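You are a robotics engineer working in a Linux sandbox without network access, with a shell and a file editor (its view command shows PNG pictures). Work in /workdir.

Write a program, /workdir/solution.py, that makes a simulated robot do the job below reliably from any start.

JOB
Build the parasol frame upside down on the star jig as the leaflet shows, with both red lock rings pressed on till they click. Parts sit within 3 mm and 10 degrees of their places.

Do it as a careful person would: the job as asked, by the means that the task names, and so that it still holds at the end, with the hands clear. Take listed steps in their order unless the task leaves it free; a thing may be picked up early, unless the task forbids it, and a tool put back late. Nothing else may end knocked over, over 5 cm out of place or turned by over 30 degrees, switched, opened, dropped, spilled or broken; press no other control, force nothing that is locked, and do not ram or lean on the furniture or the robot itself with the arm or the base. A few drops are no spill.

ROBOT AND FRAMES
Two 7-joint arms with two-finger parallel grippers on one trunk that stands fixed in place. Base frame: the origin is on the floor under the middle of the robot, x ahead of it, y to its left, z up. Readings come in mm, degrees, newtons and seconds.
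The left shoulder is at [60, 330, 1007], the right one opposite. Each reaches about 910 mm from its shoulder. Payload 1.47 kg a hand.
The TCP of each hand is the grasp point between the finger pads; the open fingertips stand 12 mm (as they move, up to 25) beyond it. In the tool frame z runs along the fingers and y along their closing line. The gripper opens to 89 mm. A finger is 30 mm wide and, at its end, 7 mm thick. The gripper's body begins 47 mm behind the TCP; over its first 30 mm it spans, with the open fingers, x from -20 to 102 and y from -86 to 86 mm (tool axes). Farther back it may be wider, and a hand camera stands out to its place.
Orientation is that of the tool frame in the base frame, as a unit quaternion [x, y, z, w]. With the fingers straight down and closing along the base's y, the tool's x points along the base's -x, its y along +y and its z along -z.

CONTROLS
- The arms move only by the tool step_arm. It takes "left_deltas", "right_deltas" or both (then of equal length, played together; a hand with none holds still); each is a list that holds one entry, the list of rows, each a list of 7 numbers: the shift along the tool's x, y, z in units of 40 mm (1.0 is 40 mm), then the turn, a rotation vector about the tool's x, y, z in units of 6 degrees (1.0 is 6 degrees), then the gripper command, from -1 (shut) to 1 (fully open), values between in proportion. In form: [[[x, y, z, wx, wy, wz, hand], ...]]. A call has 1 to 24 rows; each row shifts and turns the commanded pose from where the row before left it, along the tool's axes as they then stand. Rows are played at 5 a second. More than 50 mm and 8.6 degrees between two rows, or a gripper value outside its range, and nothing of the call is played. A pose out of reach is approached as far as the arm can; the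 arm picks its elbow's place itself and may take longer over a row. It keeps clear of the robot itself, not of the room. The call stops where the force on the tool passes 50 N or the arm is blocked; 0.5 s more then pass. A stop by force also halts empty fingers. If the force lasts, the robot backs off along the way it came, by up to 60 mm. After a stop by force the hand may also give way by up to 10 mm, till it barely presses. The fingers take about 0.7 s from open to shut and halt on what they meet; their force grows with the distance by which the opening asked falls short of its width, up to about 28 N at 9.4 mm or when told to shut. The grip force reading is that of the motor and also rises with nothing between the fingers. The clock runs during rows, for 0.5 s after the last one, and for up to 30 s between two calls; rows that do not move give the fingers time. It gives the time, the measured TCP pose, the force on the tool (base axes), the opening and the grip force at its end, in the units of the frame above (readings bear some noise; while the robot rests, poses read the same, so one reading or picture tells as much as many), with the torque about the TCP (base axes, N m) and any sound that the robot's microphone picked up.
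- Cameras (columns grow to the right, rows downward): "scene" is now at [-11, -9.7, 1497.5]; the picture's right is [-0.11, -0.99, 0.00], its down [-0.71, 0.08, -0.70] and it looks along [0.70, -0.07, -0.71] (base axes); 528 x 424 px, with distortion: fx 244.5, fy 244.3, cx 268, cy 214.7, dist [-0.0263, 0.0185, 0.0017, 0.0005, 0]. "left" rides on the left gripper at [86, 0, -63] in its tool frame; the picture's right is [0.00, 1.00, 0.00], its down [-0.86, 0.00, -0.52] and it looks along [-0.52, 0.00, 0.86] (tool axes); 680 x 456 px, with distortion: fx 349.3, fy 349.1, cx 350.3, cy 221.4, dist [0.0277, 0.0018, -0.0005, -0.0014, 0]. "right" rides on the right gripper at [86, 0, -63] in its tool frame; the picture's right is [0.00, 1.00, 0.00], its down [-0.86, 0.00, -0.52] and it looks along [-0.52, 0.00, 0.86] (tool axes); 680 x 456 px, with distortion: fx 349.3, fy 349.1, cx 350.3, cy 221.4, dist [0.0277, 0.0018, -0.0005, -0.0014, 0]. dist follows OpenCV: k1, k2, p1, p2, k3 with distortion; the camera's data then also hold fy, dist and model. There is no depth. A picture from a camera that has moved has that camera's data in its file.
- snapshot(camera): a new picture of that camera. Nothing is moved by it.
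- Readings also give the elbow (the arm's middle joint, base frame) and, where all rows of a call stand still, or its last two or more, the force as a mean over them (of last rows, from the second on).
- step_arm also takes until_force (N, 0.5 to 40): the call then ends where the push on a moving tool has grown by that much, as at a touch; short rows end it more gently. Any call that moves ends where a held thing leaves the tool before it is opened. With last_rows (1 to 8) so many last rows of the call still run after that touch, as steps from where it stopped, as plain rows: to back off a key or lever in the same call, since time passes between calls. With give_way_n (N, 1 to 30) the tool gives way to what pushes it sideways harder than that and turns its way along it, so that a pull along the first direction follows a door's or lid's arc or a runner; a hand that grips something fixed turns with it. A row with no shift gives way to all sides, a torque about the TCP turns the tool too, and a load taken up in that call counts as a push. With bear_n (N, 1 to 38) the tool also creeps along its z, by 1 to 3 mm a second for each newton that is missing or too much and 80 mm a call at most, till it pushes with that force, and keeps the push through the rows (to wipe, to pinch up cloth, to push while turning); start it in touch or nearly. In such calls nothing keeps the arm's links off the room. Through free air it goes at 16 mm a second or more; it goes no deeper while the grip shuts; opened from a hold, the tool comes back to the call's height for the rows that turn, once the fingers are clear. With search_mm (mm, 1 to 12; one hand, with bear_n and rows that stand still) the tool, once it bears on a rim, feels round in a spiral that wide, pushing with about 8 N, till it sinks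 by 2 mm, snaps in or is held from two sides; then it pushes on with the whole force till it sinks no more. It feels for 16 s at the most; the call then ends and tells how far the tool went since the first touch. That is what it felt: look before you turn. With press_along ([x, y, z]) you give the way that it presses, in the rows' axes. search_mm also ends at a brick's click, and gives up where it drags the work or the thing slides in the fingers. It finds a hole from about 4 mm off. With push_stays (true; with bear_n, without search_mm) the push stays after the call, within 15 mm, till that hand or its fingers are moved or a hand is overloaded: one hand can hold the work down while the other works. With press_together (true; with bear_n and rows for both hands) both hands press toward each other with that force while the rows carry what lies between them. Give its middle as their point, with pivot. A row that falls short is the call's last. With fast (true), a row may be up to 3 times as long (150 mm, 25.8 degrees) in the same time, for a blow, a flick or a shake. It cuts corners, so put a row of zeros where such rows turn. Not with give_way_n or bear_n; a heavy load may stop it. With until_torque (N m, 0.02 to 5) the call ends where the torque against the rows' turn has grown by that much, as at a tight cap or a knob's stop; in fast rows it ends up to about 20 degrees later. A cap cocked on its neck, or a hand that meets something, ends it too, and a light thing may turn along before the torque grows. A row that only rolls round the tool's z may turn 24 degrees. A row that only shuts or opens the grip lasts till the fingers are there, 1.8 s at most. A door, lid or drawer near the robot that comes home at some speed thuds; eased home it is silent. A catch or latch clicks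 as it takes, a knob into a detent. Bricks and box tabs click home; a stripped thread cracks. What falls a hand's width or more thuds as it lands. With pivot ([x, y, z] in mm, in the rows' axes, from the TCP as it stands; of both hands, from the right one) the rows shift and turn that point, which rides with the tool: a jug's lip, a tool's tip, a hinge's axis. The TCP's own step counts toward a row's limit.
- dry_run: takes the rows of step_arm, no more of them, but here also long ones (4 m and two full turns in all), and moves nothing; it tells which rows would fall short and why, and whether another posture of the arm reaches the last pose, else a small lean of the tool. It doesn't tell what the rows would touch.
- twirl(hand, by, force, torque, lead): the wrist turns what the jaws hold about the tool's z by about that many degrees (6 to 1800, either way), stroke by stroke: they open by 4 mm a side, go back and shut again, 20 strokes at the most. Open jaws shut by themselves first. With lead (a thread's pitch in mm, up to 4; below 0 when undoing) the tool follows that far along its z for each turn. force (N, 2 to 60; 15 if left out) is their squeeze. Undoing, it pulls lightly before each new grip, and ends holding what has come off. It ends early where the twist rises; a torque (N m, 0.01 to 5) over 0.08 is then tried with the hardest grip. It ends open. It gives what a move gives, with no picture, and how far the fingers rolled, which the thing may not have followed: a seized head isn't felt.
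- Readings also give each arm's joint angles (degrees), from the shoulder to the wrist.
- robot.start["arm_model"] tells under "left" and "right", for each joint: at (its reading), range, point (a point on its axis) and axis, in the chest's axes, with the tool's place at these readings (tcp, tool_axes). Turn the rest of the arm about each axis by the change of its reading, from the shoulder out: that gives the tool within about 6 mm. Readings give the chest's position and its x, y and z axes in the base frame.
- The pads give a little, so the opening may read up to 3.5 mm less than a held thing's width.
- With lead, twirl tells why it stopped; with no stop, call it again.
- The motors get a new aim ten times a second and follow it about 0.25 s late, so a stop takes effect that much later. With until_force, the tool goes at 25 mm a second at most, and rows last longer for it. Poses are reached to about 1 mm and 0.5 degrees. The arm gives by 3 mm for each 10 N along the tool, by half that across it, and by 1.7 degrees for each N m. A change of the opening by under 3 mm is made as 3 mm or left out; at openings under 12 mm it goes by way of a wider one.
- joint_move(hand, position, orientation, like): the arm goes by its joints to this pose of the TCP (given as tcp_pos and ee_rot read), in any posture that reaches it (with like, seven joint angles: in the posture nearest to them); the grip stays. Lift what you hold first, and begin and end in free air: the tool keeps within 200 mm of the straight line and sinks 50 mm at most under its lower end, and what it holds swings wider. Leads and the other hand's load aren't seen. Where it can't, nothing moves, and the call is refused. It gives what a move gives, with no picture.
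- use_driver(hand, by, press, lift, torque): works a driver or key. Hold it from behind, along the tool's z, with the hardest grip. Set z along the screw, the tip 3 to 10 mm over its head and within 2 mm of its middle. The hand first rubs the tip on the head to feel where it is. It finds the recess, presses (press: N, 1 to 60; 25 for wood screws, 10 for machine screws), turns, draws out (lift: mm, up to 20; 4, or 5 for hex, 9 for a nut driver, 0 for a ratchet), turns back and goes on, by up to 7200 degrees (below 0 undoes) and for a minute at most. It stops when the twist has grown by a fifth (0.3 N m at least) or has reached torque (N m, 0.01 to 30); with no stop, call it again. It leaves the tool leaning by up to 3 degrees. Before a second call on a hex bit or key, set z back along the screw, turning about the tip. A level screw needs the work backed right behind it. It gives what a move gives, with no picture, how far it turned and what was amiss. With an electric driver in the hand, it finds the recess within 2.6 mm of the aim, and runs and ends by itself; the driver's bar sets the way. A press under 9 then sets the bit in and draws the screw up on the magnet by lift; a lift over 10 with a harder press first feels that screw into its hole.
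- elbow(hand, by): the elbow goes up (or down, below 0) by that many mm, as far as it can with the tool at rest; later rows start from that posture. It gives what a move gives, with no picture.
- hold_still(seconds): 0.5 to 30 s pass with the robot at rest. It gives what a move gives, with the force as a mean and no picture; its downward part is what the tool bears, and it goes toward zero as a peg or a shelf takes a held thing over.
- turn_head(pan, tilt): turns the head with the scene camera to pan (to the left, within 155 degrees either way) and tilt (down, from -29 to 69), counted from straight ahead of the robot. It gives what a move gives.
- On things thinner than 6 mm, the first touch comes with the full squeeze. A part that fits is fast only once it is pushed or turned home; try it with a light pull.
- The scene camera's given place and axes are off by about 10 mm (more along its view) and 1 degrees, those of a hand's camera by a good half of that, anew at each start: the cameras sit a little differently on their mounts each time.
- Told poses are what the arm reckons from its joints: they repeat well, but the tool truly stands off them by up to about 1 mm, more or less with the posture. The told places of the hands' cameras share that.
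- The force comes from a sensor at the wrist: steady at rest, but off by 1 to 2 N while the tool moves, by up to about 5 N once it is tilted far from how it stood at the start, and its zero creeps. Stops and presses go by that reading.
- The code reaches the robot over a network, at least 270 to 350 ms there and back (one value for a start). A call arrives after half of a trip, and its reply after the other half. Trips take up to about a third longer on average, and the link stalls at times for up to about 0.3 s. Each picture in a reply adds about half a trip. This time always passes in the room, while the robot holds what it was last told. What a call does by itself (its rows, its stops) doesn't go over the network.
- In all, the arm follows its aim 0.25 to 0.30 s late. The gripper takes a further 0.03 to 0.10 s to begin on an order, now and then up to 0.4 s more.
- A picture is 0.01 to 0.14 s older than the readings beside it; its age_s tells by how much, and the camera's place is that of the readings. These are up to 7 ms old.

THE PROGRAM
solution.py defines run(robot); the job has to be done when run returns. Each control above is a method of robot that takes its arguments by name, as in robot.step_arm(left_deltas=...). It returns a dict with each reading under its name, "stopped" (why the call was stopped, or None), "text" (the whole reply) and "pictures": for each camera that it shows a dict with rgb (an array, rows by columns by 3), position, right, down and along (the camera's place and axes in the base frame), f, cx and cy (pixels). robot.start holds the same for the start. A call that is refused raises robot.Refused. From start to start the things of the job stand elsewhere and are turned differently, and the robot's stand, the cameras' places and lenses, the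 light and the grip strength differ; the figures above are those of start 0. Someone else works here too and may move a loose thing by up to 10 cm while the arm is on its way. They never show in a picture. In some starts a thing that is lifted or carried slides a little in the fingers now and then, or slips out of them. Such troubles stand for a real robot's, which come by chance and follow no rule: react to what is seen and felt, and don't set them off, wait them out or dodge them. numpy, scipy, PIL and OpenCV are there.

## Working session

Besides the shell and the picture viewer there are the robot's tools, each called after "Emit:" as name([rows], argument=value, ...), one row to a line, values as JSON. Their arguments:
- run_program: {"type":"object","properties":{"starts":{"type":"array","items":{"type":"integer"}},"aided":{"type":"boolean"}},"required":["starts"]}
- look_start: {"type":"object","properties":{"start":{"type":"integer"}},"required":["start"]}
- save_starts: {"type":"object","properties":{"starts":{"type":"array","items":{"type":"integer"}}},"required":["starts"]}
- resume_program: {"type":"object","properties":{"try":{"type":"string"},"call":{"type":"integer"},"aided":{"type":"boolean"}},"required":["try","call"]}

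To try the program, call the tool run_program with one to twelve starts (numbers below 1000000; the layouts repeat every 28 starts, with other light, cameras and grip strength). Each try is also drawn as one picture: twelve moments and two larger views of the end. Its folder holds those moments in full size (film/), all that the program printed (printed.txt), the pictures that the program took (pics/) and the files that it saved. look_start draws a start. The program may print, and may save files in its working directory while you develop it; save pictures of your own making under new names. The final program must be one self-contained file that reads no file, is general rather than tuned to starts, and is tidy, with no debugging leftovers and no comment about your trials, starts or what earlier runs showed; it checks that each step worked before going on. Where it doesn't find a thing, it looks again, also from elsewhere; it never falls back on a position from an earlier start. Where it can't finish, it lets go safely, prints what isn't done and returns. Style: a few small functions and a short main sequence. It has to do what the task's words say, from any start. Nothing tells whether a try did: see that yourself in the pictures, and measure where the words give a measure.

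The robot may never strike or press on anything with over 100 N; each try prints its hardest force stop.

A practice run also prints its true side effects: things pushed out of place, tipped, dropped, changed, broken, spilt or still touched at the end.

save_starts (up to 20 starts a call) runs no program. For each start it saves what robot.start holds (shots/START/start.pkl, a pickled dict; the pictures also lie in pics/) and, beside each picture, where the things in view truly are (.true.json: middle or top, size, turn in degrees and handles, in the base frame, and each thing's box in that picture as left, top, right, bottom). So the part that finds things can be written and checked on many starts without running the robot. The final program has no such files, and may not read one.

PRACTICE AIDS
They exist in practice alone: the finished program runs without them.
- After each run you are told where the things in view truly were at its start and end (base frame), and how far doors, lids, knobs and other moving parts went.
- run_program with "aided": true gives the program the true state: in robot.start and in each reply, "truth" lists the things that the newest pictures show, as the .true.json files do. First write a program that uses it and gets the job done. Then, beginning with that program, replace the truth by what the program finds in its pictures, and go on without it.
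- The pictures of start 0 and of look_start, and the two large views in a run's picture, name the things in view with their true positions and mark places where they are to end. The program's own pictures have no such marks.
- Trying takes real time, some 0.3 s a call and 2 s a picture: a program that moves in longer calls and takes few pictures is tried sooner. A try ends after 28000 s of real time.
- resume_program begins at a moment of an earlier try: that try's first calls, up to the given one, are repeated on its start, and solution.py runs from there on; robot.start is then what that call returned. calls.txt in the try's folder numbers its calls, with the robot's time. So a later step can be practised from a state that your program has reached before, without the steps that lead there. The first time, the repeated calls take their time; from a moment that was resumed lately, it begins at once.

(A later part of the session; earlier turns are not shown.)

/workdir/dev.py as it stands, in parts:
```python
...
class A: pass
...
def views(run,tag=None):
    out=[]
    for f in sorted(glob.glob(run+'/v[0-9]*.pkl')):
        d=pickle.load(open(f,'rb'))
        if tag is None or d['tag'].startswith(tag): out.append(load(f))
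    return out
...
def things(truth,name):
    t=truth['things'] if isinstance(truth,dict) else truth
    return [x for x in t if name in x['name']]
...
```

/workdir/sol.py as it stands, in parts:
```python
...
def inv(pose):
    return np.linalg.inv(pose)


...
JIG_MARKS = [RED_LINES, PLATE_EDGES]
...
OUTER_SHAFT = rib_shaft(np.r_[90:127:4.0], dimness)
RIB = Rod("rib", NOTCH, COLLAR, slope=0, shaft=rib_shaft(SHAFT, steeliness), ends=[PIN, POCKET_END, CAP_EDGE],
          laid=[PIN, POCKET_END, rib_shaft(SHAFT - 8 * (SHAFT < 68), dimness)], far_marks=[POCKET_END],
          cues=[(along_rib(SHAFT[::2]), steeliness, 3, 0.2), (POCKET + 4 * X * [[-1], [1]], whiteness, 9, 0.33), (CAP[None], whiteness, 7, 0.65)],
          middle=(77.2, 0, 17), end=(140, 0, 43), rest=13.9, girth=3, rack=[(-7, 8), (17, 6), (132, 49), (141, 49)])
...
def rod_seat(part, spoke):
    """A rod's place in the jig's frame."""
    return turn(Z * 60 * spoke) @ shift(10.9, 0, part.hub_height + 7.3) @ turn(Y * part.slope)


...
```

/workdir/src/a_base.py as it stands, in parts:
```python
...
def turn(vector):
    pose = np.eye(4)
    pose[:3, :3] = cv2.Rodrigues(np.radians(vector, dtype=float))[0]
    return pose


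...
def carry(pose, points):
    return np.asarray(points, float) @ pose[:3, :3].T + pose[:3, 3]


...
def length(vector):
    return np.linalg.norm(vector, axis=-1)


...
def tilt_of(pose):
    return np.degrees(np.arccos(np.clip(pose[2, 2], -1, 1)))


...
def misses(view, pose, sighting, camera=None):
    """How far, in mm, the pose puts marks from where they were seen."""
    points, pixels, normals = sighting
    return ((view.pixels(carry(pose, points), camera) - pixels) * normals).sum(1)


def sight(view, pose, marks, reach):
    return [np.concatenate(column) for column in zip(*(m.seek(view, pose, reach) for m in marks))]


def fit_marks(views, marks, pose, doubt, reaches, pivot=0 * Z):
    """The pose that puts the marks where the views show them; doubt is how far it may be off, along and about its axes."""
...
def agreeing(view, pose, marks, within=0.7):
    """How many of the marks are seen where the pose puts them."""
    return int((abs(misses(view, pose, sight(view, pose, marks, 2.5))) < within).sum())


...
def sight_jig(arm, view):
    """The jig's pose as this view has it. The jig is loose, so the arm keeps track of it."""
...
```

View /workdir/pics/a.png

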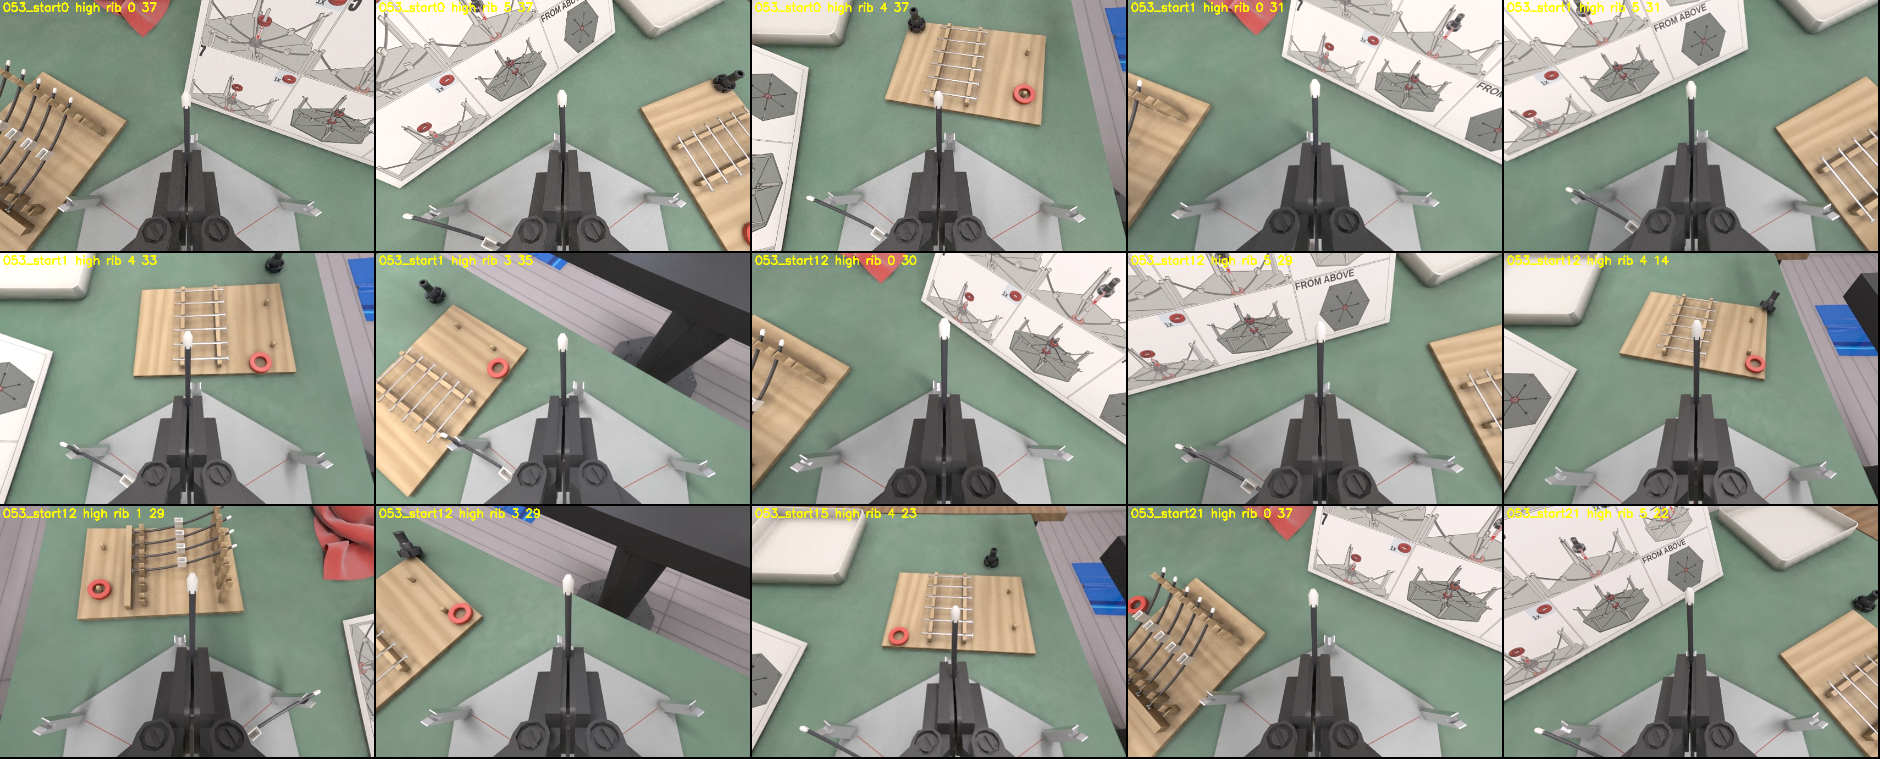

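```bash
cd /workdir; sed -n 1,75p src/c_take.py; cat src/d_rods.py; cat t_far5.py
```

```text
# ---------------------------------------------------------------- handling hubs and rings

POST_TOP, COLLAR, SHOULDER = 108, 14, 61.5      # heights in the jig's frame
CROWN = 11                                      # height of a ring over its hub's underside
LYING = 48                                      # a part that is tilted by more has fallen over
CORNER = np.array([-15, 0, 24.4])               # the fingertips' lower corner, when the fingers lean towards the camera


def obstacles(arm):
    """The tops of what stands in the hand's way: the jig's post, its forks and ribs, and the rack."""
    spoke = [(0, 0, POST_TOP), (60, 0, 52), (88, 0, 46), (118, 0, 48), (142, -6, 74), (142, 6, 74), (163, 0, 74)]
    return np.concatenate([carry(arm.jig @ turn(Z * yaw), spoke) for yaw in range(0, 360, 60)] + arm.racked)


def clearance(pose, opening, tops):
    """How near the hand, on its way down to this pose, comes to what stands under the tops; below 0 where they meet."""
    half = opening / 2
    boxes = np.array([(-22, 102, 52, -77, -47), (-30, 30, 52, -160, -77), (-56, -33, 17, -115, -78), (-12, 12, 52 + 0.8 * half, -58, -33),
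                      (-12, 12, half + 37, -33, -24), (-15, 15, half + 24, -24, -10), (-15, 15, half + 15, -10, 16), (-15, 15, half + 8, 16, 24.4)])
    x, y, z = carry(inv(pose), (tops - Z * np.arange(0, 61, 10)[:, None, None]).reshape(-1, 3)).T[..., None]
    back, front, side, top, bottom = boxes.T
    outside = np.stack([np.maximum(back - x, x - front), abs(y) - side, np.maximum(top - z, z - bottom)], -1)
    return (length(outside.clip(0)) + outside.max(-1).clip(max=0)).min()


def crowding(pose, opening, tops):
    """A cost that grows as the hand gets within 8 mm of something."""
    return max(8 - clearance(pose, opening, tops), 0) / 4


def ground_under(jig, pose):
    """The height of what a level part in about this pose lies on: the plate, a board or the table."""
    x, y, z = place_of(inv(jig) @ pose)
    if (SIDES @ [x, y, 0]).max() < 140:
        return jig[2, 3]
    return jig[2, 3] + min((TABLE, BOARD), key=lambda level: abs(level - z))


def examine_round(arm, part, place):
    """Three close looks at a place: the pose of a loose part there, or None, and the view from above."""
    views = [arm.look_at(place, *how) for how in ((210, -40, 12), (220, 0, 55), (190, 0, 31))]
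    pose, mismatch = pose_round(views, part, place)
    middle = place_of(inv(arm.jig) @ pose @ part.middle)
    log('examine', six(pose), tilt_of(pose), mismatch)
    if mismatch > (0.38 if tilt_of(pose) < LYING else 0.3) or not -10 < middle[2] < 50 or length(middle[:2]) < 15:
        return None, views[-1]
    if tilt_of(pose) < 8.5:
        pose = part.fit(views, levelled(pose, ground_under(arm.jig, pose)), [2, 2, 0, 0, 0, 5], [0.8])[0]
    elif tilt_of(pose) < LYING:
        sunk = max(arm.jig[2, 3] + TABLE + 16 * np.sin(np.radians(tilt_of(pose))) - pose[2, 3], 0)
        pose = part.fit(views, shift(Z * sunk) @ pose, [2, 2, 0, 3, 3, 5], [0.8])[0]
    return pose, views[-1]


def lookouts(arm):
    """Places to look down on: where a part was lost, where this arm's parts are laid out, and about the jig."""
    offsets = (-30, 320), (-200, 200), (100, 350), (-150, 480), (0, 80), (-80, -80), (100, -40)
    lost = [] if arm.lost_at is None else [np.r_[arm.lost_at[:2], arm.jig[2, 3]]]
    return lost + [place_of(arm.jig) + [x, y * arm.outward, 0] for x, y in offsets]


def within(arm, place, least, most):
    """Whether a place lies that far from the post, towards this arm's side."""
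    aside = (place[..., 1] - arm.jig[1, 3]) * arm.outward
    return (least < aside) & (aside < most)


def find_round(arm, part):
    """Seeks the part on the jig and on this arm's side of it. Returns its pose, and a view from above."""
    arm.robot.tag = "find " + part.name  # dev
    for lookout in lookouts(arm):
        spots = [(length(place - lookout) / 500 - score, place) for score, place in spot_rounds(arm.look_at(lookout, 380), part, arm.jig[2, 3])
                 if length(place - place_of(arm.jig)) > 20 and within(arm, place, -175, 550)]
        for _, place in sorted(spots, key=lambda spot: spot[0])[:2]:
            pose, view = examine_round(arm, part, place)
# ---------------------------------------------------------------- seeing ribs and stretchers

def steeliness(rgb):
    """High on a rib's dark grey, against wood, green and light grey alike."""
    return np.log(np.sqrt(rgb[..., 2] + 0.1) / (rgb[..., :2].max(-1) + 0.1))


def paleness(rgb):
    """High on white and silver, and nothing on wood, lit or not."""
    return rgb[..., 2] - 0.6 * rgb[..., 0]


def greyness(rgb):
    """High on what has no colour, however brightly wood is lit."""
    return -abs(warmth(rgb)) - abs(greenness(rgb))


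def whiteness(rgb):
    return rgb.min(-1)


def along_rib(x):
    """Points on the middle line of a rib."""
    return np.stack([x, 0 * x, x ** 2 / 455], -1)


class Rod:
    """A rib or a stretcher. Its frame lies in its T-pin, with x along it and y along the pin, as it rests in its rack.

    shaft and ends are its marks in the rack; laid and far_marks are those on the jig. Its cues are (points, shade, width,
    contrast): where streaks of that width show or, with a contrast below 0, do not. rack holds the tops of its rack.
    """

    def __init__(self, name, hub, hub_height, slope, shaft, ends, laid, far_marks, cues, middle, end, rest, girth, rack):
        self.name, self.hub, self.hub_height, self.slope, self.rest, self.girth = name, hub, hub_height, slope, rest, girth
        self.shaft, self.ends, self.marks, self.laid, self.far_marks, self.cues = shaft, ends, [shaft] + ends, laid, far_marks, cues
        self.middle, self.end = np.array(middle), np.array(end)
        self.rack = [(x, y, z) for x, z in rack for y in (-7, 7)]


def rib_shaft(x, shade):
    return Marks(along_rib(x), unit(along_rib(x + 1) - along_rib(x)), Y, shade, 0.1, width=3)


SHAFT = np.r_[26:68:4.0, 90:143:4.0]
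POCKET, CAP = np.array([76.7, 0, 23.5]), np.array([149.4, 0, 49.4])
PIN = Marks([(0, -2.5, 0), (0, 2.5, 0)], Y, X, paleness, 0.05, width=1.6, run=0.5)
POCKET_END = Marks(POCKET + 6 * X, Y, X, brightness, 0.1, width=1.2, run=1)
CAP_EDGE = Marks([(146, -0.4, 47.5), (146, 0.4, 47.5)], Y, -X, brightness, 0.15, run=0.5)
OUTER_SHAFT = rib_shaft(np.r_[90:127:4.0], dimness)
RIB = Rod("rib", NOTCH, COLLAR, slope=0, shaft=rib_shaft(SHAFT, steeliness), ends=[PIN, POCKET_END, CAP_EDGE],
          laid=[PIN, POCKET_END, rib_shaft(SHAFT - 8 * (SHAFT < 68), dimness)], far_marks=[POCKET_END],
          cues=[(along_rib(SHAFT[::2]), steeliness, 3, 0.2), (POCKET + 4 * X * [[-1], [1]], whiteness, 9, 0.33), (CAP[None], whiteness, 7, 0.65)],
          middle=(77.2, 0, 17), end=(140, 0, 43), rest=13.9, girth=3, rack=[(-7, 8), (17, 6), (132, 49), (141, 49)])
STRETCHER = Rod("stretcher", RUNNER, SHOULDER, slope=22,
                shaft=Marks(X * np.arange(6, 78, 3)[:, None], X, Y, greyness, 0.05, width=2.4),
                ends=[Marks(PIN.points, Y, X, greyness, 0.04, width=1.6, run=0.5), Marks(84.2 * X, Y, X, greyness, 0.07, run=0.5)],
                laid=[PIN, Marks(X * np.c_[[3, 5, 7, 9]], X, Y, paleness, 0.08, width=2.4, run=1)],
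                far_marks=[Marks([(83, -0.5, 2.9), (83, 0.5, 2.9)], Y, X, brightness, 0.08, width=2, run=0.3),
                           Marks([(82.2, 0, 2.9)], X, Y, brightness, 0.07, width=1, run=0.5)],
                cues=[(X * np.arange(0, 83, 6.8)[:, None], paleness, 2.4, 0.12), (X * np.c_[[-14, -7, 91, 98]], paleness, 2.4, -0.12)],
                middle=(42, 0, 0), end=(83, 0, 0), rest=15.2, girth=2.4, rack=[(15, 3), (70, 3)])


def spot_rods(view, part, stance):
    """Rough poses of what looks like the part, when it lies as the stance has it but for its place and its yaw."""
    below = np.r_[view.camera[:2, 3], carry(stance, part.middle)[2]]
    rgb, cues = view.plan(below, 300, 1)[0], []
    for points, shade, width, contrast in part.cues:
        image = blur(np.nan_to_num(shade(rgb), nan=np.nanmedian(shade(rgb))), width / 6)
        streaks = cv2.dilate(cv2.morphologyEx(image, cv2.MORPH_TOPHAT, np.ones((int(width) * 2 + 1,) * 2)), np.ones((3, 3)))
        image = blur(np.clip(2 * streaks / contrast - np.sign(contrast) + (contrast < 0), 0, 1).astype(np.float32), 1)
        cues.append((image, (points - part.middle) @ stance[:3, :3].T))

    def seen(image, offset):
        """The image where a point at this offset from the part's middle shows, for each place of that middle."""
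        zoom = 1 / (1 - offset[2] / (view.camera[2, 3] - below[2]))
        return cv2.warpAffine(image, np.c_[2 * zoom * np.eye(2), 300 + zoom * (offset[:2] - 280)], best.shape, flags=cv2.WARP_INVERSE_MAP)

    best, yaws = np.zeros((2, 281, 281), np.float32)
    for yaw in range(0, 360, 2):
        score = np.prod([sum(seen(image, offset) for offset in carry(turn(Z * yaw), offsets)) / len(offsets) for image, offsets in cues], 0)
        yaws[score > best], best = yaw, np.maximum(best, score)
    poses = []
    for row, column in sorted(np.argwhere((best > 0.4) & (best == cv2.dilate(best, np.ones((5, 5))))), key=lambda at: -best[tuple(at)]):
        pose = shift(below + [2 * column - 280, 2 * row - 280, 0]) @ turn(Z * yaws[row, column])
        if all(length(place_of(pose - other)) > 12 for other in poses):
            poses.append(pose)
    lie = shift(-place_of(stance)) @ stance @ shift(-part.middle)
    return [[pose @ turn(Z * way) @ lie for way in ([0] if part is RIB else [0, 180])] for pose in poses[:12]]


def match(view, part, pose):
    """The share of the part's shaft, and of its ends, that the view shows at this pose."""
    return (agreeing(view, pose, [part.shaft]) / len(part.shaft.points),
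            agreeing(view, pose, part.ends, 1.2) / sum(len(marks.points) for marks in part.ends))


def shown(view, part, pose):
    shaft, ends = match(view, part, pose)
    return shaft > 0.6 and ends > 0.35


def find_rods(view, part, level):
    """The poses of the parts of this kind that rest in the view, each clear of the others."""
    found = []
    for ways in spot_rods(view, part, shift(Z * level)):
        poses = [fit_marks([view], part.marks, pose, [4, 4, 0, 0, 0, 6], (5, 3, 2)) for pose in ways]
        pose = max(poses, key=lambda pose: np.nan_to_num(greyness(view.colours(view.pixels(carry(pose, [PIN.points])))), nan=-0.25).sum())
        gaps = [length(carry(pose, part.shaft.points)[:, None] - carry(other, part.shaft.points)).min() for other in found]
        if shown(view, part, pose) and min(gaps, default=99) > 12:
            found.append(pose)
    return found
from dev import *
class Rb: start={'left_tcp_pos':[0,0,0],'left_ee_rot':[0,1,0,0],'left_width':88,'left_ft_force':[0,0,0],'left_joint angles':[0]*7,'right_tcp_pos':[0,0,0],'right_ee_rot':[0,1,0,0],'right_width':88,'right_ft_force':[0,0,0],'right_joint angles':[0]*7}
for side in ('left','right'):
  a=Arm(Rb,side)
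  for J in ((665,-115,-90),(715,-15,-90),(665,-65,-90),(615,-115,-90),(665,-15,-90),(665,85,-90)):
    a.jig=shift(J[0],J[1],745.8)@turn(Z*J[2]); tops=obstacles(a)
    for k in (1,2,3):
        out=[]
        for roll in (0,5):
          row=[]
          for lift in range(2,40,6):
            best=999
            for pitch,r in itertools.product(range(-10,31,5),{roll,-roll}):
                grip=shift(along_rib(np.array(88+pitch/4))-9*Z)@hand(0,pitch); tilt=turn(Y*-lift)@turn(unit(RIB.end)*r)
                place=a.jig@rod_seat(RIB,k)@tilt@grip@shift(-CORNER)
                if clearance(place,3,tops[:1])>8: best=min(best,max(a.stretch(place),a.stretch(shift(Z*20)@place)))
            row.append(round(best))
          out.append(row)
        if out[0][0]>636: print(side,J,'yaw',-90+60*k,*out)
```

```bash
cd /workdir; cat > t_high2.py <<'E'
from dev import *
for run in sorted(glob.glob('runs/053_*')):
    o=[]
    for v in views(run,'inhand rib'):
        j=v.d['jig']; jig=fit_marks([v], JIG_MARKS, j, [4, 4, 2, 0.3, 0.3, 1], (9, 4, 2)); n=agreeing(v,jig,JIG_MARKS)
        o.append((round(180-tilt_of(v.tool)),n))
    print(run,o)
E
python3 t_high2.py; grep -h "^plan" runs/051_start74/log.txt runs/051_start79/log.txt | head -20
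```

```text
runs/053_start0 [(51, 44), (51, 45), (51, 44), (51, 44), (51, 44), (16, 88), (16, 89), (17, 80)]
runs/053_start1 [(51, 42), (51, 39), (51, 39), (52, 37), (52, 36), (26, 72), (26, 72), (51, 40), (26, 71)]
runs/053_start12 [(51, 39), (41, 50)]
runs/053_start15 [(51, 46), (51, 46), (51, 44), (51, 46), (37, 66)]
runs/053_start19 [(51, 45), (51, 42), (51, 43), (51, 39), (51, 41), (42, 53)]
runs/053_start21 [(51, 45), (37, 58), (36, 60), (51, 40), (32, 69)]
runs/053_start22 [(51, 45), (51, 44), (42, 54), (36, 59), (26, 73)]
runs/053_start3 [(51, 45), (51, 45), (51, 45), (21, 78), (31, 65), (22, 84)]
runs/053_start4 [(51, 47), (51, 43), (51, 42), (51, 42), (51, 43), (32, 64)]
runs/053_start7 [(51, 42), (51, 40), (17, 83), (41, 52), (22, 80)]
plan [ 99.92   0.    36.95 178.46  -0.    23.49] [  0.     0.     0.    -4.36 -25.98  -2.53]
plan [103.     0.    32.42 180.     0.     0.  ] [ 0.  0.  0.  0. -2.  0.]
plan [102.07   0.    34.12 179.83  -0.     7.85] [ 0.  0.  0.  0. -2.  0.]
plan [103.82   0.    30.54 179.83   0.    -7.85] [ 0.  0.  0.  0. -2.  0.]
plan [ 97.53   0.    38.98 175.73  -0.    38.96] [  0.   0.   0.   0. -26.   0.]
plan [ 98.75   0.    38.07 177.27  -0.    31.26] [  0.   0.   0.   0. -26.   0.]
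plan [  41.28   -3.55   20.14 -166.17    3.22  -36.84] [ 0.  0.  0.  0. -2.  0.]
plan [ 38.79   0.    20.63 173.87  -0.    46.59] [ 0.  0.  0.  0. -2.  0.]
plan [ 38.79   0.    20.63 173.87  -0.    46.59] [ 0.  0.  0.  0. -2.  0.]
plan [ 38.79   0.    20.63 173.87  -0.    46.59] [ 0.  0.  0.  0. -2.  0.]
plan [ 38.79   0.    20.63 173.87  -0.    46.59] [ 0.  0.  0.  0. -2.  0.]
plan [ 38.79   0.    20.63 173.87  -0.    46.59] [ 0.  0.  0.  0. -2.  0.]
plan [ 97.53   0.    38.98 175.73  -0.    38.96] [ 0.    0.    0.   -4.67 -7.99 -1.8 ]
plan [102.07   0.    34.12 179.83  -0.     7.85] [ 0.  0.  0.  0. -2.  0.]
plan [101.04   0.    35.63 179.32  -0.    15.69] [ 0.  0.  0.  0. -2.  0.]
plan [103.     0.    32.42 180.     0.     0.  ] [ 0.  0.  0.  0. -2.  0.]
plan [ 96.29   0.    39.68 173.87  -0.    46.59] [ 0.    0.    0.    4.75 -2.    1.55]
plan [ 98.75   0.    38.07 177.27  -0.    31.26] [  0.   0.   0.   0. -14.   0.]
plan [ 33.81   0.    20.33 169.14  -0.    61.56] [ 0.  0.  0.  0. -2.  0.]
plan [ 33.81   0.    20.33 169.14  -0.    61.56] [ 0.  0.  0.  0. -2.  0.]
```

```bash
cd /workdir; cat > t_post.py <<'E'
from dev import *
for run in sorted(glob.glob('runs/051_*')):
    for name in ('rib','stretcher'):
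      o=[]
      H=views(run,'high '+name); I=views(run,'inhand '+name)
      for h in H:
        i=min((v for v in I if v.d['call']>h.d['call']),key=lambda v:v.d['call']); held=i.d['extra']['held']; J=inv(i.d['jig'])
        a=J@h.d['pose']@held; b=J@i.d['pose']@held
        pts=[(0,-4,0),(0,4,0),(-2,0,0),(5,0,0),(10,0,0),(15,0,0)]
        A_,B_=carry(a,pts),carry(b,pts); P=np.concatenate([A_+s*(B_-A_) for s in np.linspace(0,1,100)])
        low=P[P[:,2]<108]; o.append(f"{a[2,3]:.0f}/{length(low[:,:2]).min():.1f}")
      print(run,name,o)
E
python3 t_post.py; sed -n 75,260p src/c_take.py
```

```text
runs/051_start105 rib ['141/9.5', '140/8.6', '140/8.7', '139/9.6', '139/9.6', '139/10.0']
runs/051_start105 stretcher ['172/10.0', '173/10.4', '171/10.1', '171/11.0', '173/10.3', '172/10.5']
runs/051_start57 rib ['137/10.1', '139/10.0', '140/10.1', '140/10.0', '138/9.4', '136/9.3']
runs/051_start57 stretcher ['173/10.2', '174/10.2', '173/10.6', '171/10.1', '171/10.6', '172/10.4']
runs/051_start61 rib ['141/9.3', '140/9.1', '140/10.2', '141/9.3', '141/9.6', '139/10.5']
runs/051_start61 stretcher ['173/10.0', '172/9.8', '173/10.7', '174/10.6', '175/10.4', '174/10.0']
runs/051_start62 rib ['139/9.6', '139/8.8', '139/9.1', '139/9.0', '138/9.5', '139/8.1']
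runs/051_start62 stretcher ['172/10.9', '173/10.1', '172/9.7', '173/9.5', '172/10.2', '173/10.7']
runs/051_start63 rib ['142/7.9', '141/9.2', '141/8.2', '140/8.3', '135/10.0', '139/10.0']
runs/051_start63 stretcher ['171/9.8', '173/10.3', '172/9.6', '173/10.7', '172/10.0', '173/9.8']
runs/051_start64 rib ['139/9.9', '139/9.3', '141/9.2', '138/10.2', '137/9.8', '138/10.0']
runs/051_start64 stretcher ['170/10.0', '172/10.3', '172/9.8', '172/9.7', '173/10.6', '173/9.9']
runs/051_start69 rib ['139/10.1', '139/10.0', '139/9.2', '140/9.3', '140/9.4', '139/9.1']
runs/051_start69 stretcher ['174/10.6', '175/10.0', '174/10.2', '174/9.9', '176/10.4', '174/9.8']
runs/051_start74 rib ['101/9.2', '143/9.2', '142/10.1', '145/10.4', '102/9.1', '101/9.1']
runs/051_start74 stretcher ['172/10.0', '173/9.5', '173/9.7', '171/9.2', '170/10.2', '172/9.8']
runs/051_start79 rib ['127/9.2', '141/9.8', '140/8.8', '143/9.4', '136/7.9', '119/10.5']
runs/051_start79 stretcher ['171/10.2', '172/8.8', '175/9.9', '175/9.2', '175/10.5', '171/8.7']
runs/051_start80 rib ['138/8.8', '138/9.2', '140/8.7', '138/9.1', '136/9.4', '134/10.2']
runs/051_start80 stretcher ['171/10.7', '172/10.4', '172/9.8', '173/10.7', '172/10.2', '173/10.2']
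runs/051_start82 rib ['139/9.2', '140/9.7', '139/9.0', '138/9.2', '141/9.2', '139/9.0']
runs/051_start82 stretcher ['171/10.3', '172/9.8', '173/10.5', '173/10.8', '172/10.4', '172/10.5']
runs/051_start83 rib ['138/10.0', '138/9.5', '139/9.4', '139/8.9', '140/9.8', '136/9.2']
runs/051_start83 stretcher ['172/10.5', '172/9.9', '174/10.4', '174/11.1', '174/10.3', '171/9.2']
            pose, view = examine_round(arm, part, place)
            if pose is not None:
                return pose, view
    raise Trouble("none was found")


def clutter(view, grasp, part, level):
    """How uneven, by the view, the ground is where the fingertips come down."""
    spots = [[(x, side * (part.girth / 2 + y), 0) for x in range(-12, 13, 2)] for side in (-1, 1) for y in range(2, 19, 2)]
    under = shift(carry(grasp, CORNER)[:2], level) @ turn(Z * lean_and_yaw(grasp)[1])
    rgb = np.nan_to_num(view.colours(view.pixels(carry(under, spots))), nan=0.5)
    return warmth(rgb).std() + np.log(brightness(rgb) + 0.05).std()


def awkward(arm, pose):
    return arm.strain(pose) ** 2 + abs(wrap(lean_and_yaw(pose)[1] - arm.azimuth(place_of(pose)))) / 200


def tried(arm, grasp, angle):
    """How many earlier grasps were made here, turned by less than this from the one at hand."""
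    return sum(length(place_of(grasp - other)) < 10 + angle and length(rotation_of(inv(grasp) @ other)) < angle for other in arm.grasps)


def round_grasp(arm, part, pose, view):
    """The best way to hold the part by the fingertips' corners; one that was tried before counts for less."""
    grasps, tops = [], obstacles(arm)
    for yaw, pitch in itertools.product(range(0, 360, 10), (45, 39) if tilt_of(pose) > 1 else (45,)):
        grasp = pose @ shift(Z * part.hold) @ hand(yaw, pitch) @ shift(-CORNER)
        tips = carry(grasp, [(x, y * (part.girth / 2 + 13), 24.4) for x in (-15, 15) for y in (-1, 1)])
        strain = max(arm.strain(grasp), arm.strain(shift(Z * 50) @ grasp))
        if strain < 0.95 and tilt_of(grasp) > 124 and tips[:, 2].min() > arm.jig[2, 3] + TABLE + 1:
            skew = abs(wrap(yaw, 60)) / 100 if part is not RING else 5 * clutter(view, grasp, part, pose[2, 3])
            crowd = crowding(grasp, part.girth + 10, tops) + crowding(shift(Z * 50) @ grasp, part.girth + 30, tops)
            grasps.append((awkward(arm, grasp) + skew + 3 * abs(grasp[2, 1]) + (45 - pitch) / 40 + tried(arm, grasp, 25) + crowd, grasp))
    if not grasps:
        raise Trouble("it lies out of reach")
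    return min(grasps, key=lambda grasp: grasp[0])[1]


def shut_on(arm, girth, grasp, slack):
    """Lowers the fingers to the grasp and shuts them on a part that is this wide."""
    arm.grasps.append(grasp)
    arm.go(shift(Z * 20) @ grasp)
    if arm.feel(grasp, 3, step=3) > slack:
        raise Trouble("the fingers met something on their way down")
    arm.fingers(0)
    arm.taken_at, arm.lost_at = arm.pose, None
    if abs(arm.opening - girth + 0.5) > 2.5:
        arm.fingers(arm.opening + 10)
        raise Trouble("the fingers did not shut on it squarely")


def take_round(arm, part, pose, view):
    """Picks the part up. Returns its pose in the hand."""
    arm.robot.tag = "pre " + part.name  # dev
    grasp = round_grasp(arm, part, pose, view)
    arm.grip = part.girth + 30
    arm.travel(shift(Z * 50) @ grasp)
    seen, mismatch = part.fit([arm.look()], pose, [4, 4, 0, 0, 0, 5], [3, 1])
    log('pre', six(inv(pose) @ seen), mismatch)
    if mismatch > 0.6 or length(place_of(seen - pose)) > 4:
        raise Trouble("it has moved")
    arm.grip = part.girth + (8 if part is RING else 12)
    shut_on(arm, part.girth, shift(place_of(seen - pose)) @ grasp, 3 if part is RING else 6)
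    arm.lift(60)
    return inv(arm.taken_at) @ seen


def in_hand(view, part, held):
    """Where the held part sits in the fingers, by the view. The pads centre it and set it square."""
    middle = place_of(held @ part.middle) * [1, 0, 1]
    held = shift(middle) @ turn(np.degrees(np.cross(held[:3, 2], unit(held[:3, 2] * [1, 0, 1])))) @ shift(-place_of(held)) @ held
    doubt = [4, 1, 1, 0, 3, 0] if part is RING else [4, 1, 2, 0, 8, 10]
    pose, mismatch = part.fit([view], view.tool @ held @ inv(part.middle), doubt, [3, 1.5, 0.8], bearing(held[1, :2]) + 90)
    log('in_hand', six(inv(view.tool @ held @ inv(part.middle)) @ pose), mismatch)
    if mismatch > 0.5:
        raise Trouble("it does not sit in the fingers as it should")
    return inv(view.tool) @ pose


def over_post(arm, jig, part, held, height):
    """The easiest pose of the hand that holds a part on the post's axis, a hub with its slots over the red lines."""
    poses = [jig @ shift(Z * height) @ turn(Z * yaw) @ inv(held) for yaw in range(0, 360, 10 if part is RING else 60)]
    return min(poses, key=lambda pose: awkward(arm, pose) + length(rotation_of(inv(arm.aim) @ pose)) / 300)


def slide_down(arm, way):
    """Lowers the held part along the post. Returns how far short it has stayed.

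    Where it catches, the hand gives way and goes on from there; where that gains nothing, it feels about in a spiral.
    """
    deepest, floor, stalls = arm.aim, arm.aim[2, 3] - way, 0
    for _ in range(24):
        short = arm.feel(shift(Z * (floor - arm.aim[2, 3])) @ arm.aim, min(6 + stalls, 10), step=2)
        log('thread', stalls, short, place_of(arm.pose), arm.force)
        if short < 7.5:
            break
        if arm.pose[2, 3] < deepest[2, 3] - 0.7:
            deepest, stalls = shift(0.2 * arm.force * [1, 1, 0]) @ arm.pose, 0
            arm.play([deepest])
        else:
            stalls += 1
            arm.go(shift(2 * Z + (0.8 + stalls / 5) * heading(137.5 * stalls)) @ deepest, step=5)
    return short


def thread(arm, part, held, height):
    """Slides the held part down the post to this height and lets go. What is on the post is not drawn off again."""
    arm.robot.tag = "inhand " + part.name  # dev
    held = in_hand(arm.look(), part, held)
    arm.travel(over_post(arm, arm.jig, part, held, POST_TOP + 12))
    view = arm.look()
    jig, held = sight_jig(arm, view), in_hand(view, part, held)
    arm.settle(over_post(arm, jig, part, held, POST_TOP + 6), place_of(held))
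    if slide_down(arm, POST_TOP + 9 - height) > POST_TOP - 7 - height:
        raise Trouble("it does not go onto the post")
    arm.fingers(part.girth + 10)
    arm.lift(30)


def bare_places(arm):
    """Places on this arm's side where the table is bare, each with the room about it."""
    level = arm.jig[2, 3] + TABLE
    view = arm.look_at(np.array([500, arm.jig[1, 3] + 250 * arm.outward, level]), 430)
    rgb, places = view.plan(np.r_[view.camera[:2, 3], level], 300, 5)
    room = 5 * cv2.distanceTransform((greenness(rgb) > 0.1).astype(np.uint8), cv2.DIST_L2, 3)
    good = (room > 35) & within(arm, places, 0, 500)
    return list(zip(places[::4, ::4][good[::4, ::4]], room[::4, ::4][good[::4, ::4]]))


def set_upright(arm, pose):
    """Takes a part that has fallen over by its rim, turns it as far towards upright as the hand can, and puts it on the table."""
    arm.robot.tag = "upend"  # dev
    tops = obstacles(arm)

    def hold(place, yaw, pitch):
        return shift(place) @ hand(yaw, pitch) @ shift(5, 0, -20)

    def cost(grasp):
        return 10 * (arm.strain(shift(Z * 50) @ grasp) > 0.9 or arm.strain(grasp) > 0.9) + awkward(arm, grasp) + crowding(grasp, 45, tops)

    yaws = range(0, 360, 20) if tilt_of(pose) > 160 else [bearing(pose[:, 2])]
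    grasps = [(hold(carry(pose, 4.5 * Z), yaw, pitch), pitch) for yaw in yaws for pitch in range(-25, 21, 5)]
    grasp, pitch = min(grasps, key=lambda way: cost(way[0]) + way[1] / 30 + tried(arm, way[0], 4) / 4)
    ends = [(hold(place + 8 * Z, arm.azimuth(place) + swing, min(pitch + tilt_of(pose), 60)), room)
            for place, room in bare_places(arm) for swing in (-60, -30, 0, 30, 60)]
    if not ends or cost(grasp) > 10:
        raise Trouble("it has fallen over where it cannot be set up")
    end = min(ends, key=lambda way: cost(way[0]) + 60 / way[1] + length(place_of(way[0] - grasp)) / 400)[0]
    log('upend', place_of(grasp), pitch, cost(grasp), place_of(end), cost(end))
    arm.grip = RING.girth + 10
    arm.travel(shift(Z * 50) @ grasp)
    shut_on(arm, RING.girth, grasp, 6)
    arm.travel(shift(Z * 60) @ end)
    arm.feel(end, 2, step=3)
    arm.fingers(RING.girth + 12)
    arm.lost_at = place_of(end)
    arm.lift(50)


def bring_round(arm, part, height, astray):
    """Takes a hub or a ring, or the one that sits astray on the post, and threads it."""
    pose, view = astray or find_round(arm, part)
    if tilt_of(pose) > LYING:
        set_upright(arm, pose)
    else:
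        thread(arm, part, take_round(arm, part, pose, view), height)


def fit_on_post(views, jig, part, height, yaw):
    """The pose of a part that is on the post at this height and about this yaw, and how much of it does not match."""
    for view in views:
        view.hide(carry(jig, np.r_[circle(6.5 if height < SHOULDER else 4.5, height + part.height), circle(4.5, POST_TOP)]))
    return part.fit(views, jig @ shift(Z * height) @ turn(Z * yaw), [0.3, 0.3, 0.3, 0, 0, 20], [1, 0.7])


def on_post(arm, part, height):
    """Whether the part sits where it belongs; and its pose with the view, if it is on the post at all."""
    arm.robot.tag = "after " + part.name  # dev
    view = arm.look_at(carry(arm.jig, Z * height), 225, 0, 50)
    jig = sight_jig(arm, view)
    fits = [fit_on_post([view], jig, part, height, yaw) for yaw in ([0] if part is RING else [0, 20, 40])]
    pose, mismatch = min(fits, key=lambda fit: fit[1])
    log('on_post', six(inv(jig) @ pose), mismatch)
    if mismatch > 0.5:
        return False, None
```

```bash
cd /workdir; cat > t_off.py <<'E'
from dev import *
rows=[]
for run in sorted(glob.glob('runs/053_*'))+sorted(glob.glob('runs/051_*')):
    last=None
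    for v in views(run,'after rib'):
        if v.d['tag']==last: continue
        last=v.d['tag']; k=int(last.split()[-1]); a=A(); a.jig=v.d['jig']
        try: jig=sight_jig(a,v)
        except Trouble: print('no jig',v.name); continue
        F=a.jig@turn(Z*60*k); ts=things(v.d['truth'],'curved rib'); 
        t=min(ts,key=lambda t:length(np.array(t['centre'])-carry(F,[85,0,40])))
        v.camera=inv(jig)@v.camera; seat=rod_seat(RIB,k)
        aside=misses(v,seat,sight(v,seat,[OUTER_SHAFT],10))
        c=carry(inv(F),t['centre'])
        rows.append((t.get('tilt',0),abs(np.median(aside)) if len(aside) else -1,len(aside),c[1],c[2],v.name[5:]))
ok=[r for r in rows if r[0]<1]
print(len(ok),np.sort([r[1] for r in ok])[-12:],np.sort([r[2] for r in ok])[:5])
for r in sorted(rows):
    if r[0]>=1: print(r[0],round(r[1],1),r[2],round(r[3],1),round(r[4],1),r[5])
E
python3 t_off.py; grep -v "look" runs/052_start74/log.txt | cut -c1-150 | head -30
```

```text
96 [0.53 0.53 0.53 0.54 0.55 0.55 0.56 0.61 0.62 0.66 0.68 0.76] [5 5 6 6 7]
1 0.1 10 -0.5 45.6 053_start15/v019
1 0.2 9 0.7 46.6 053_start15/v041
2 0.3 10 0.3 47.3 053_start19/v049
2 0.8 10 -2.3 49.6 053_start1/v033
3 1.6 10 -2.2 49.0 053_start21/v034
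4 3.5 10 -2.2 52.6 053_start22/v047
4 3.7 9 1.9 52.0 053_start21/v040
4 4.0 10 -2.7 51.9 051_start74/v019
4 4.4 6 -3.7 52.6 053_start22/v035
4 4.6 8 2.6 52.0 053_start0/v019
4 4.8 10 -2.2 51.7 053_start3/v025
4 5.3 8 3.7 52.0 053_start21/v019
5 0.8 8 0.6 46.6 053_start1/v040
5 3.8 10 2.6 53.0 053_start0/v025
5 4.4 9 -1.7 53.3 053_start19/v043
5 4.9 10 2.8 51.6 053_start15/v025
5 5.7 10 -3.8 53.0 053_start0/v051
22 -1 0 -8.4 16.9 053_start4/v043
22 5.8 9 5.7 17.3 053_start19/v037
22 8.8 5 -8.1 17.6 053_start22/v019
22 9.2 5 -7.9 17.0 053_start0/v045
22 9.2 4 6.7 16.1 053_start7/v035
23 5.2 7 3.8 17.0 053_start0/v039
23 7.7 8 5.5 17.6 053_start22/v025
23 8.1 8 -5.9 17.6 053_start1/v052
24 6.4 8 5.5 17.6 053_start1/v046
53 -1 0 21.2 13.6 053_start15/v035
#74 step_arm left n=17  t=164.6 [671.7, -69.0, 925.0] F [0.6, -0.4, 0.4] w 88.8 gf 0.1 j [52, 37, -23, 88, 25, 28, -16]  
#75 step_arm left n=4  t=166.3 [671.3, -68.8, 893.2] F [0.7, -0.2, 0.6] w 88.8 gf 0.1 j [51, 39, -21, 89, 27, 25, -17]  
centre [ 88.75   2.27  47.7  157.19 -27.72  65.11] 20
#77 step_arm left n=14  t=170.6 [750.3, -62.8, 925.8] F [0.7, -0.3, 0.4] w 20.4 gf 0.0 j [64, 63, -53, 65, 16, 36, 45]  
#78 step_arm left n=5  t=172.4 [750.8, -62.8, 840.4] F [0.5, -0.3, 0.5] w 20.4 gf 0.0 j [64, 71, -52, 66, 20, 29, 48]  
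#79 step_arm left n=9 {'until_force': 3} t=175.1 [750.8, -62.8, 814.3] F [0.5, -0.4, 0.4] w 20.4 gf 0.1 j [64, 74, -52, 65, 20, 27, 49]  
#80 step_arm left n=2  t=176.5 [751.1, -62.8, 814.8] F [0.7, -0.5, 0.7] w 8.8 gf 0.1 j [64, 74, -52, 65, 20, 27, 49]  
#81 step_arm left n=2  t=178.0 [751.1, -62.8, 814.7] F [0.5, -0.4, 0.4] w 19.6 gf 0.1 j [64, 74, -52, 65, 20, 27, 49]  
#82 step_arm left n=6  t=180.0 [751.1, -62.4, 854.5] F [0.7, -0.4, 0.1] w 19.6 gf 0.1 j [64, 69, -52, 66, 19, 30, 47]  
TROUBLE rib it had caught on its fork
#83 step_arm left n=2  t=181.5 [751.1, -62.4, 854.3] F [0.6, -0.4, 0.1] w 29.6 gf 0.1 j [64, 70, -52, 66, 19, 30, 47]  
#84 step_arm left n=7  t=183.7 [751.0, -62.4, 924.8] F [0.4, -0.4, 0.1] w 29.6 gf 0.0 j [64, 63, -54, 64, 17, 36, 45]  
#85 step_arm left n=13  t=187.8 [632.9, -90.5, 978.1] F [0.7, -0.1, 0.5] w 88.8 gf 0.0 j [59, 30, -28, 90, 23, 33, -14]  
#87 step_arm left n=6  t=190.3 [671.8, -69.2, 924.7] F [0.7, 0.0, 0.6] w 88.8 gf 0.1 j [53, 37, -24, 88, 27, 28, -17]  
#88 step_arm left n=4  t=192.0 [672.4, -69.9, 893.6] F [0.6, -0.1, 0.6] w 88.8 gf 0.1 j [52, 40, -22, 89, 28, 25, -18]  
centre [ 88.75   2.27  47.7  157.19 -27.72  65.11] 20
#90 step_arm left n=14  t=196.2 [750.6, -62.7, 925.4] F [0.8, -0.3, 0.3] w 20.4 gf 0.1 j [65, 64, -56, 65, 20, 36, 44]  
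#91 step_arm left n=5  t=198.1 [751.4, -62.8, 839.5] F [0.5, -0.4, 0.4] w 20.4 gf 0.0 j [64, 71, -53, 66, 21, 28, 47]  
#92 step_arm left n=9 {'until_force': 3} t=200.7 [750.9, -62.9, 815.4] F [0.8, -0.3, 0.4] w 20.4 gf 0.0 j [64, 74, -52, 65, 21, 27, 49]  
#93 step_arm left n=2  t=202.2 [750.8, -62.9, 815.2] F [0.7, -0.3, 0.3] w 8.8 gf 0.1 j [64, 74, -52, 65, 21, 27, 49]  
#94 step_arm left n=2  t=203.7 [750.8, -62.9, 815.2] F [0.7, -0.2, 0.1] w 20.0 gf 0.1 j [64, 74, -52, 65, 21, 27, 49]  
#95 step_arm left n=6  t=205.7 [750.5, -62.2, 855.3] F [0.7, -0.1, 0.1] w 20.0 gf 0.0 j [65, 70, -53, 66, 20, 29, 47]  
TROUBLE rib it had caught on its fork
#96 step_arm left n=2  t=207.1 [750.4, -62.3, 855.2] F [0.7, -0.3, 0.2] w 30.0 gf 0.0 j [65, 70, -53, 66, 20, 29, 47]  
#97 step_arm left n=7  t=209.4 [750.3, -62.4, 925.3] F [0.6, -0.5, 0.3] w 30.0 gf 0.0 j [66, 64, -56, 65, 20, 36, 44]  
#98 step_arm left n=13  t=213.4 [633.0, -91.5, 977.9] F [0.8, 0.0, 0.6] w 88.8 gf 0.0 j [60, 30, -29, 90, 24, 34, -14]  
#100 step_arm left n=6  t=216.0 [672.0, -68.9, 925.1] F [0.6, 0.1, 0.7] w 88.8 gf 0.0 j [55, 38, -27, 88, 30, 29, -18]  
#101 step_arm left n=4  t=217.6 [672.2, -69.6, 893.9] F [0.5, 0.1, 0.5] w 88.8 gf 0.1 j [54, 40, -25, 88, 31, 26, -20]  
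centre [ 88.75   2.27  47.7  157.19 -27.72  65.11] 20
#103 step_arm left n=14  t=221.8 [751.2, -63.3, 925.1] F [0.8, -0.3, 0.2] w 20.0 gf 0.0 j [65, 65, -56, 64, 21, 36, 44]  
```

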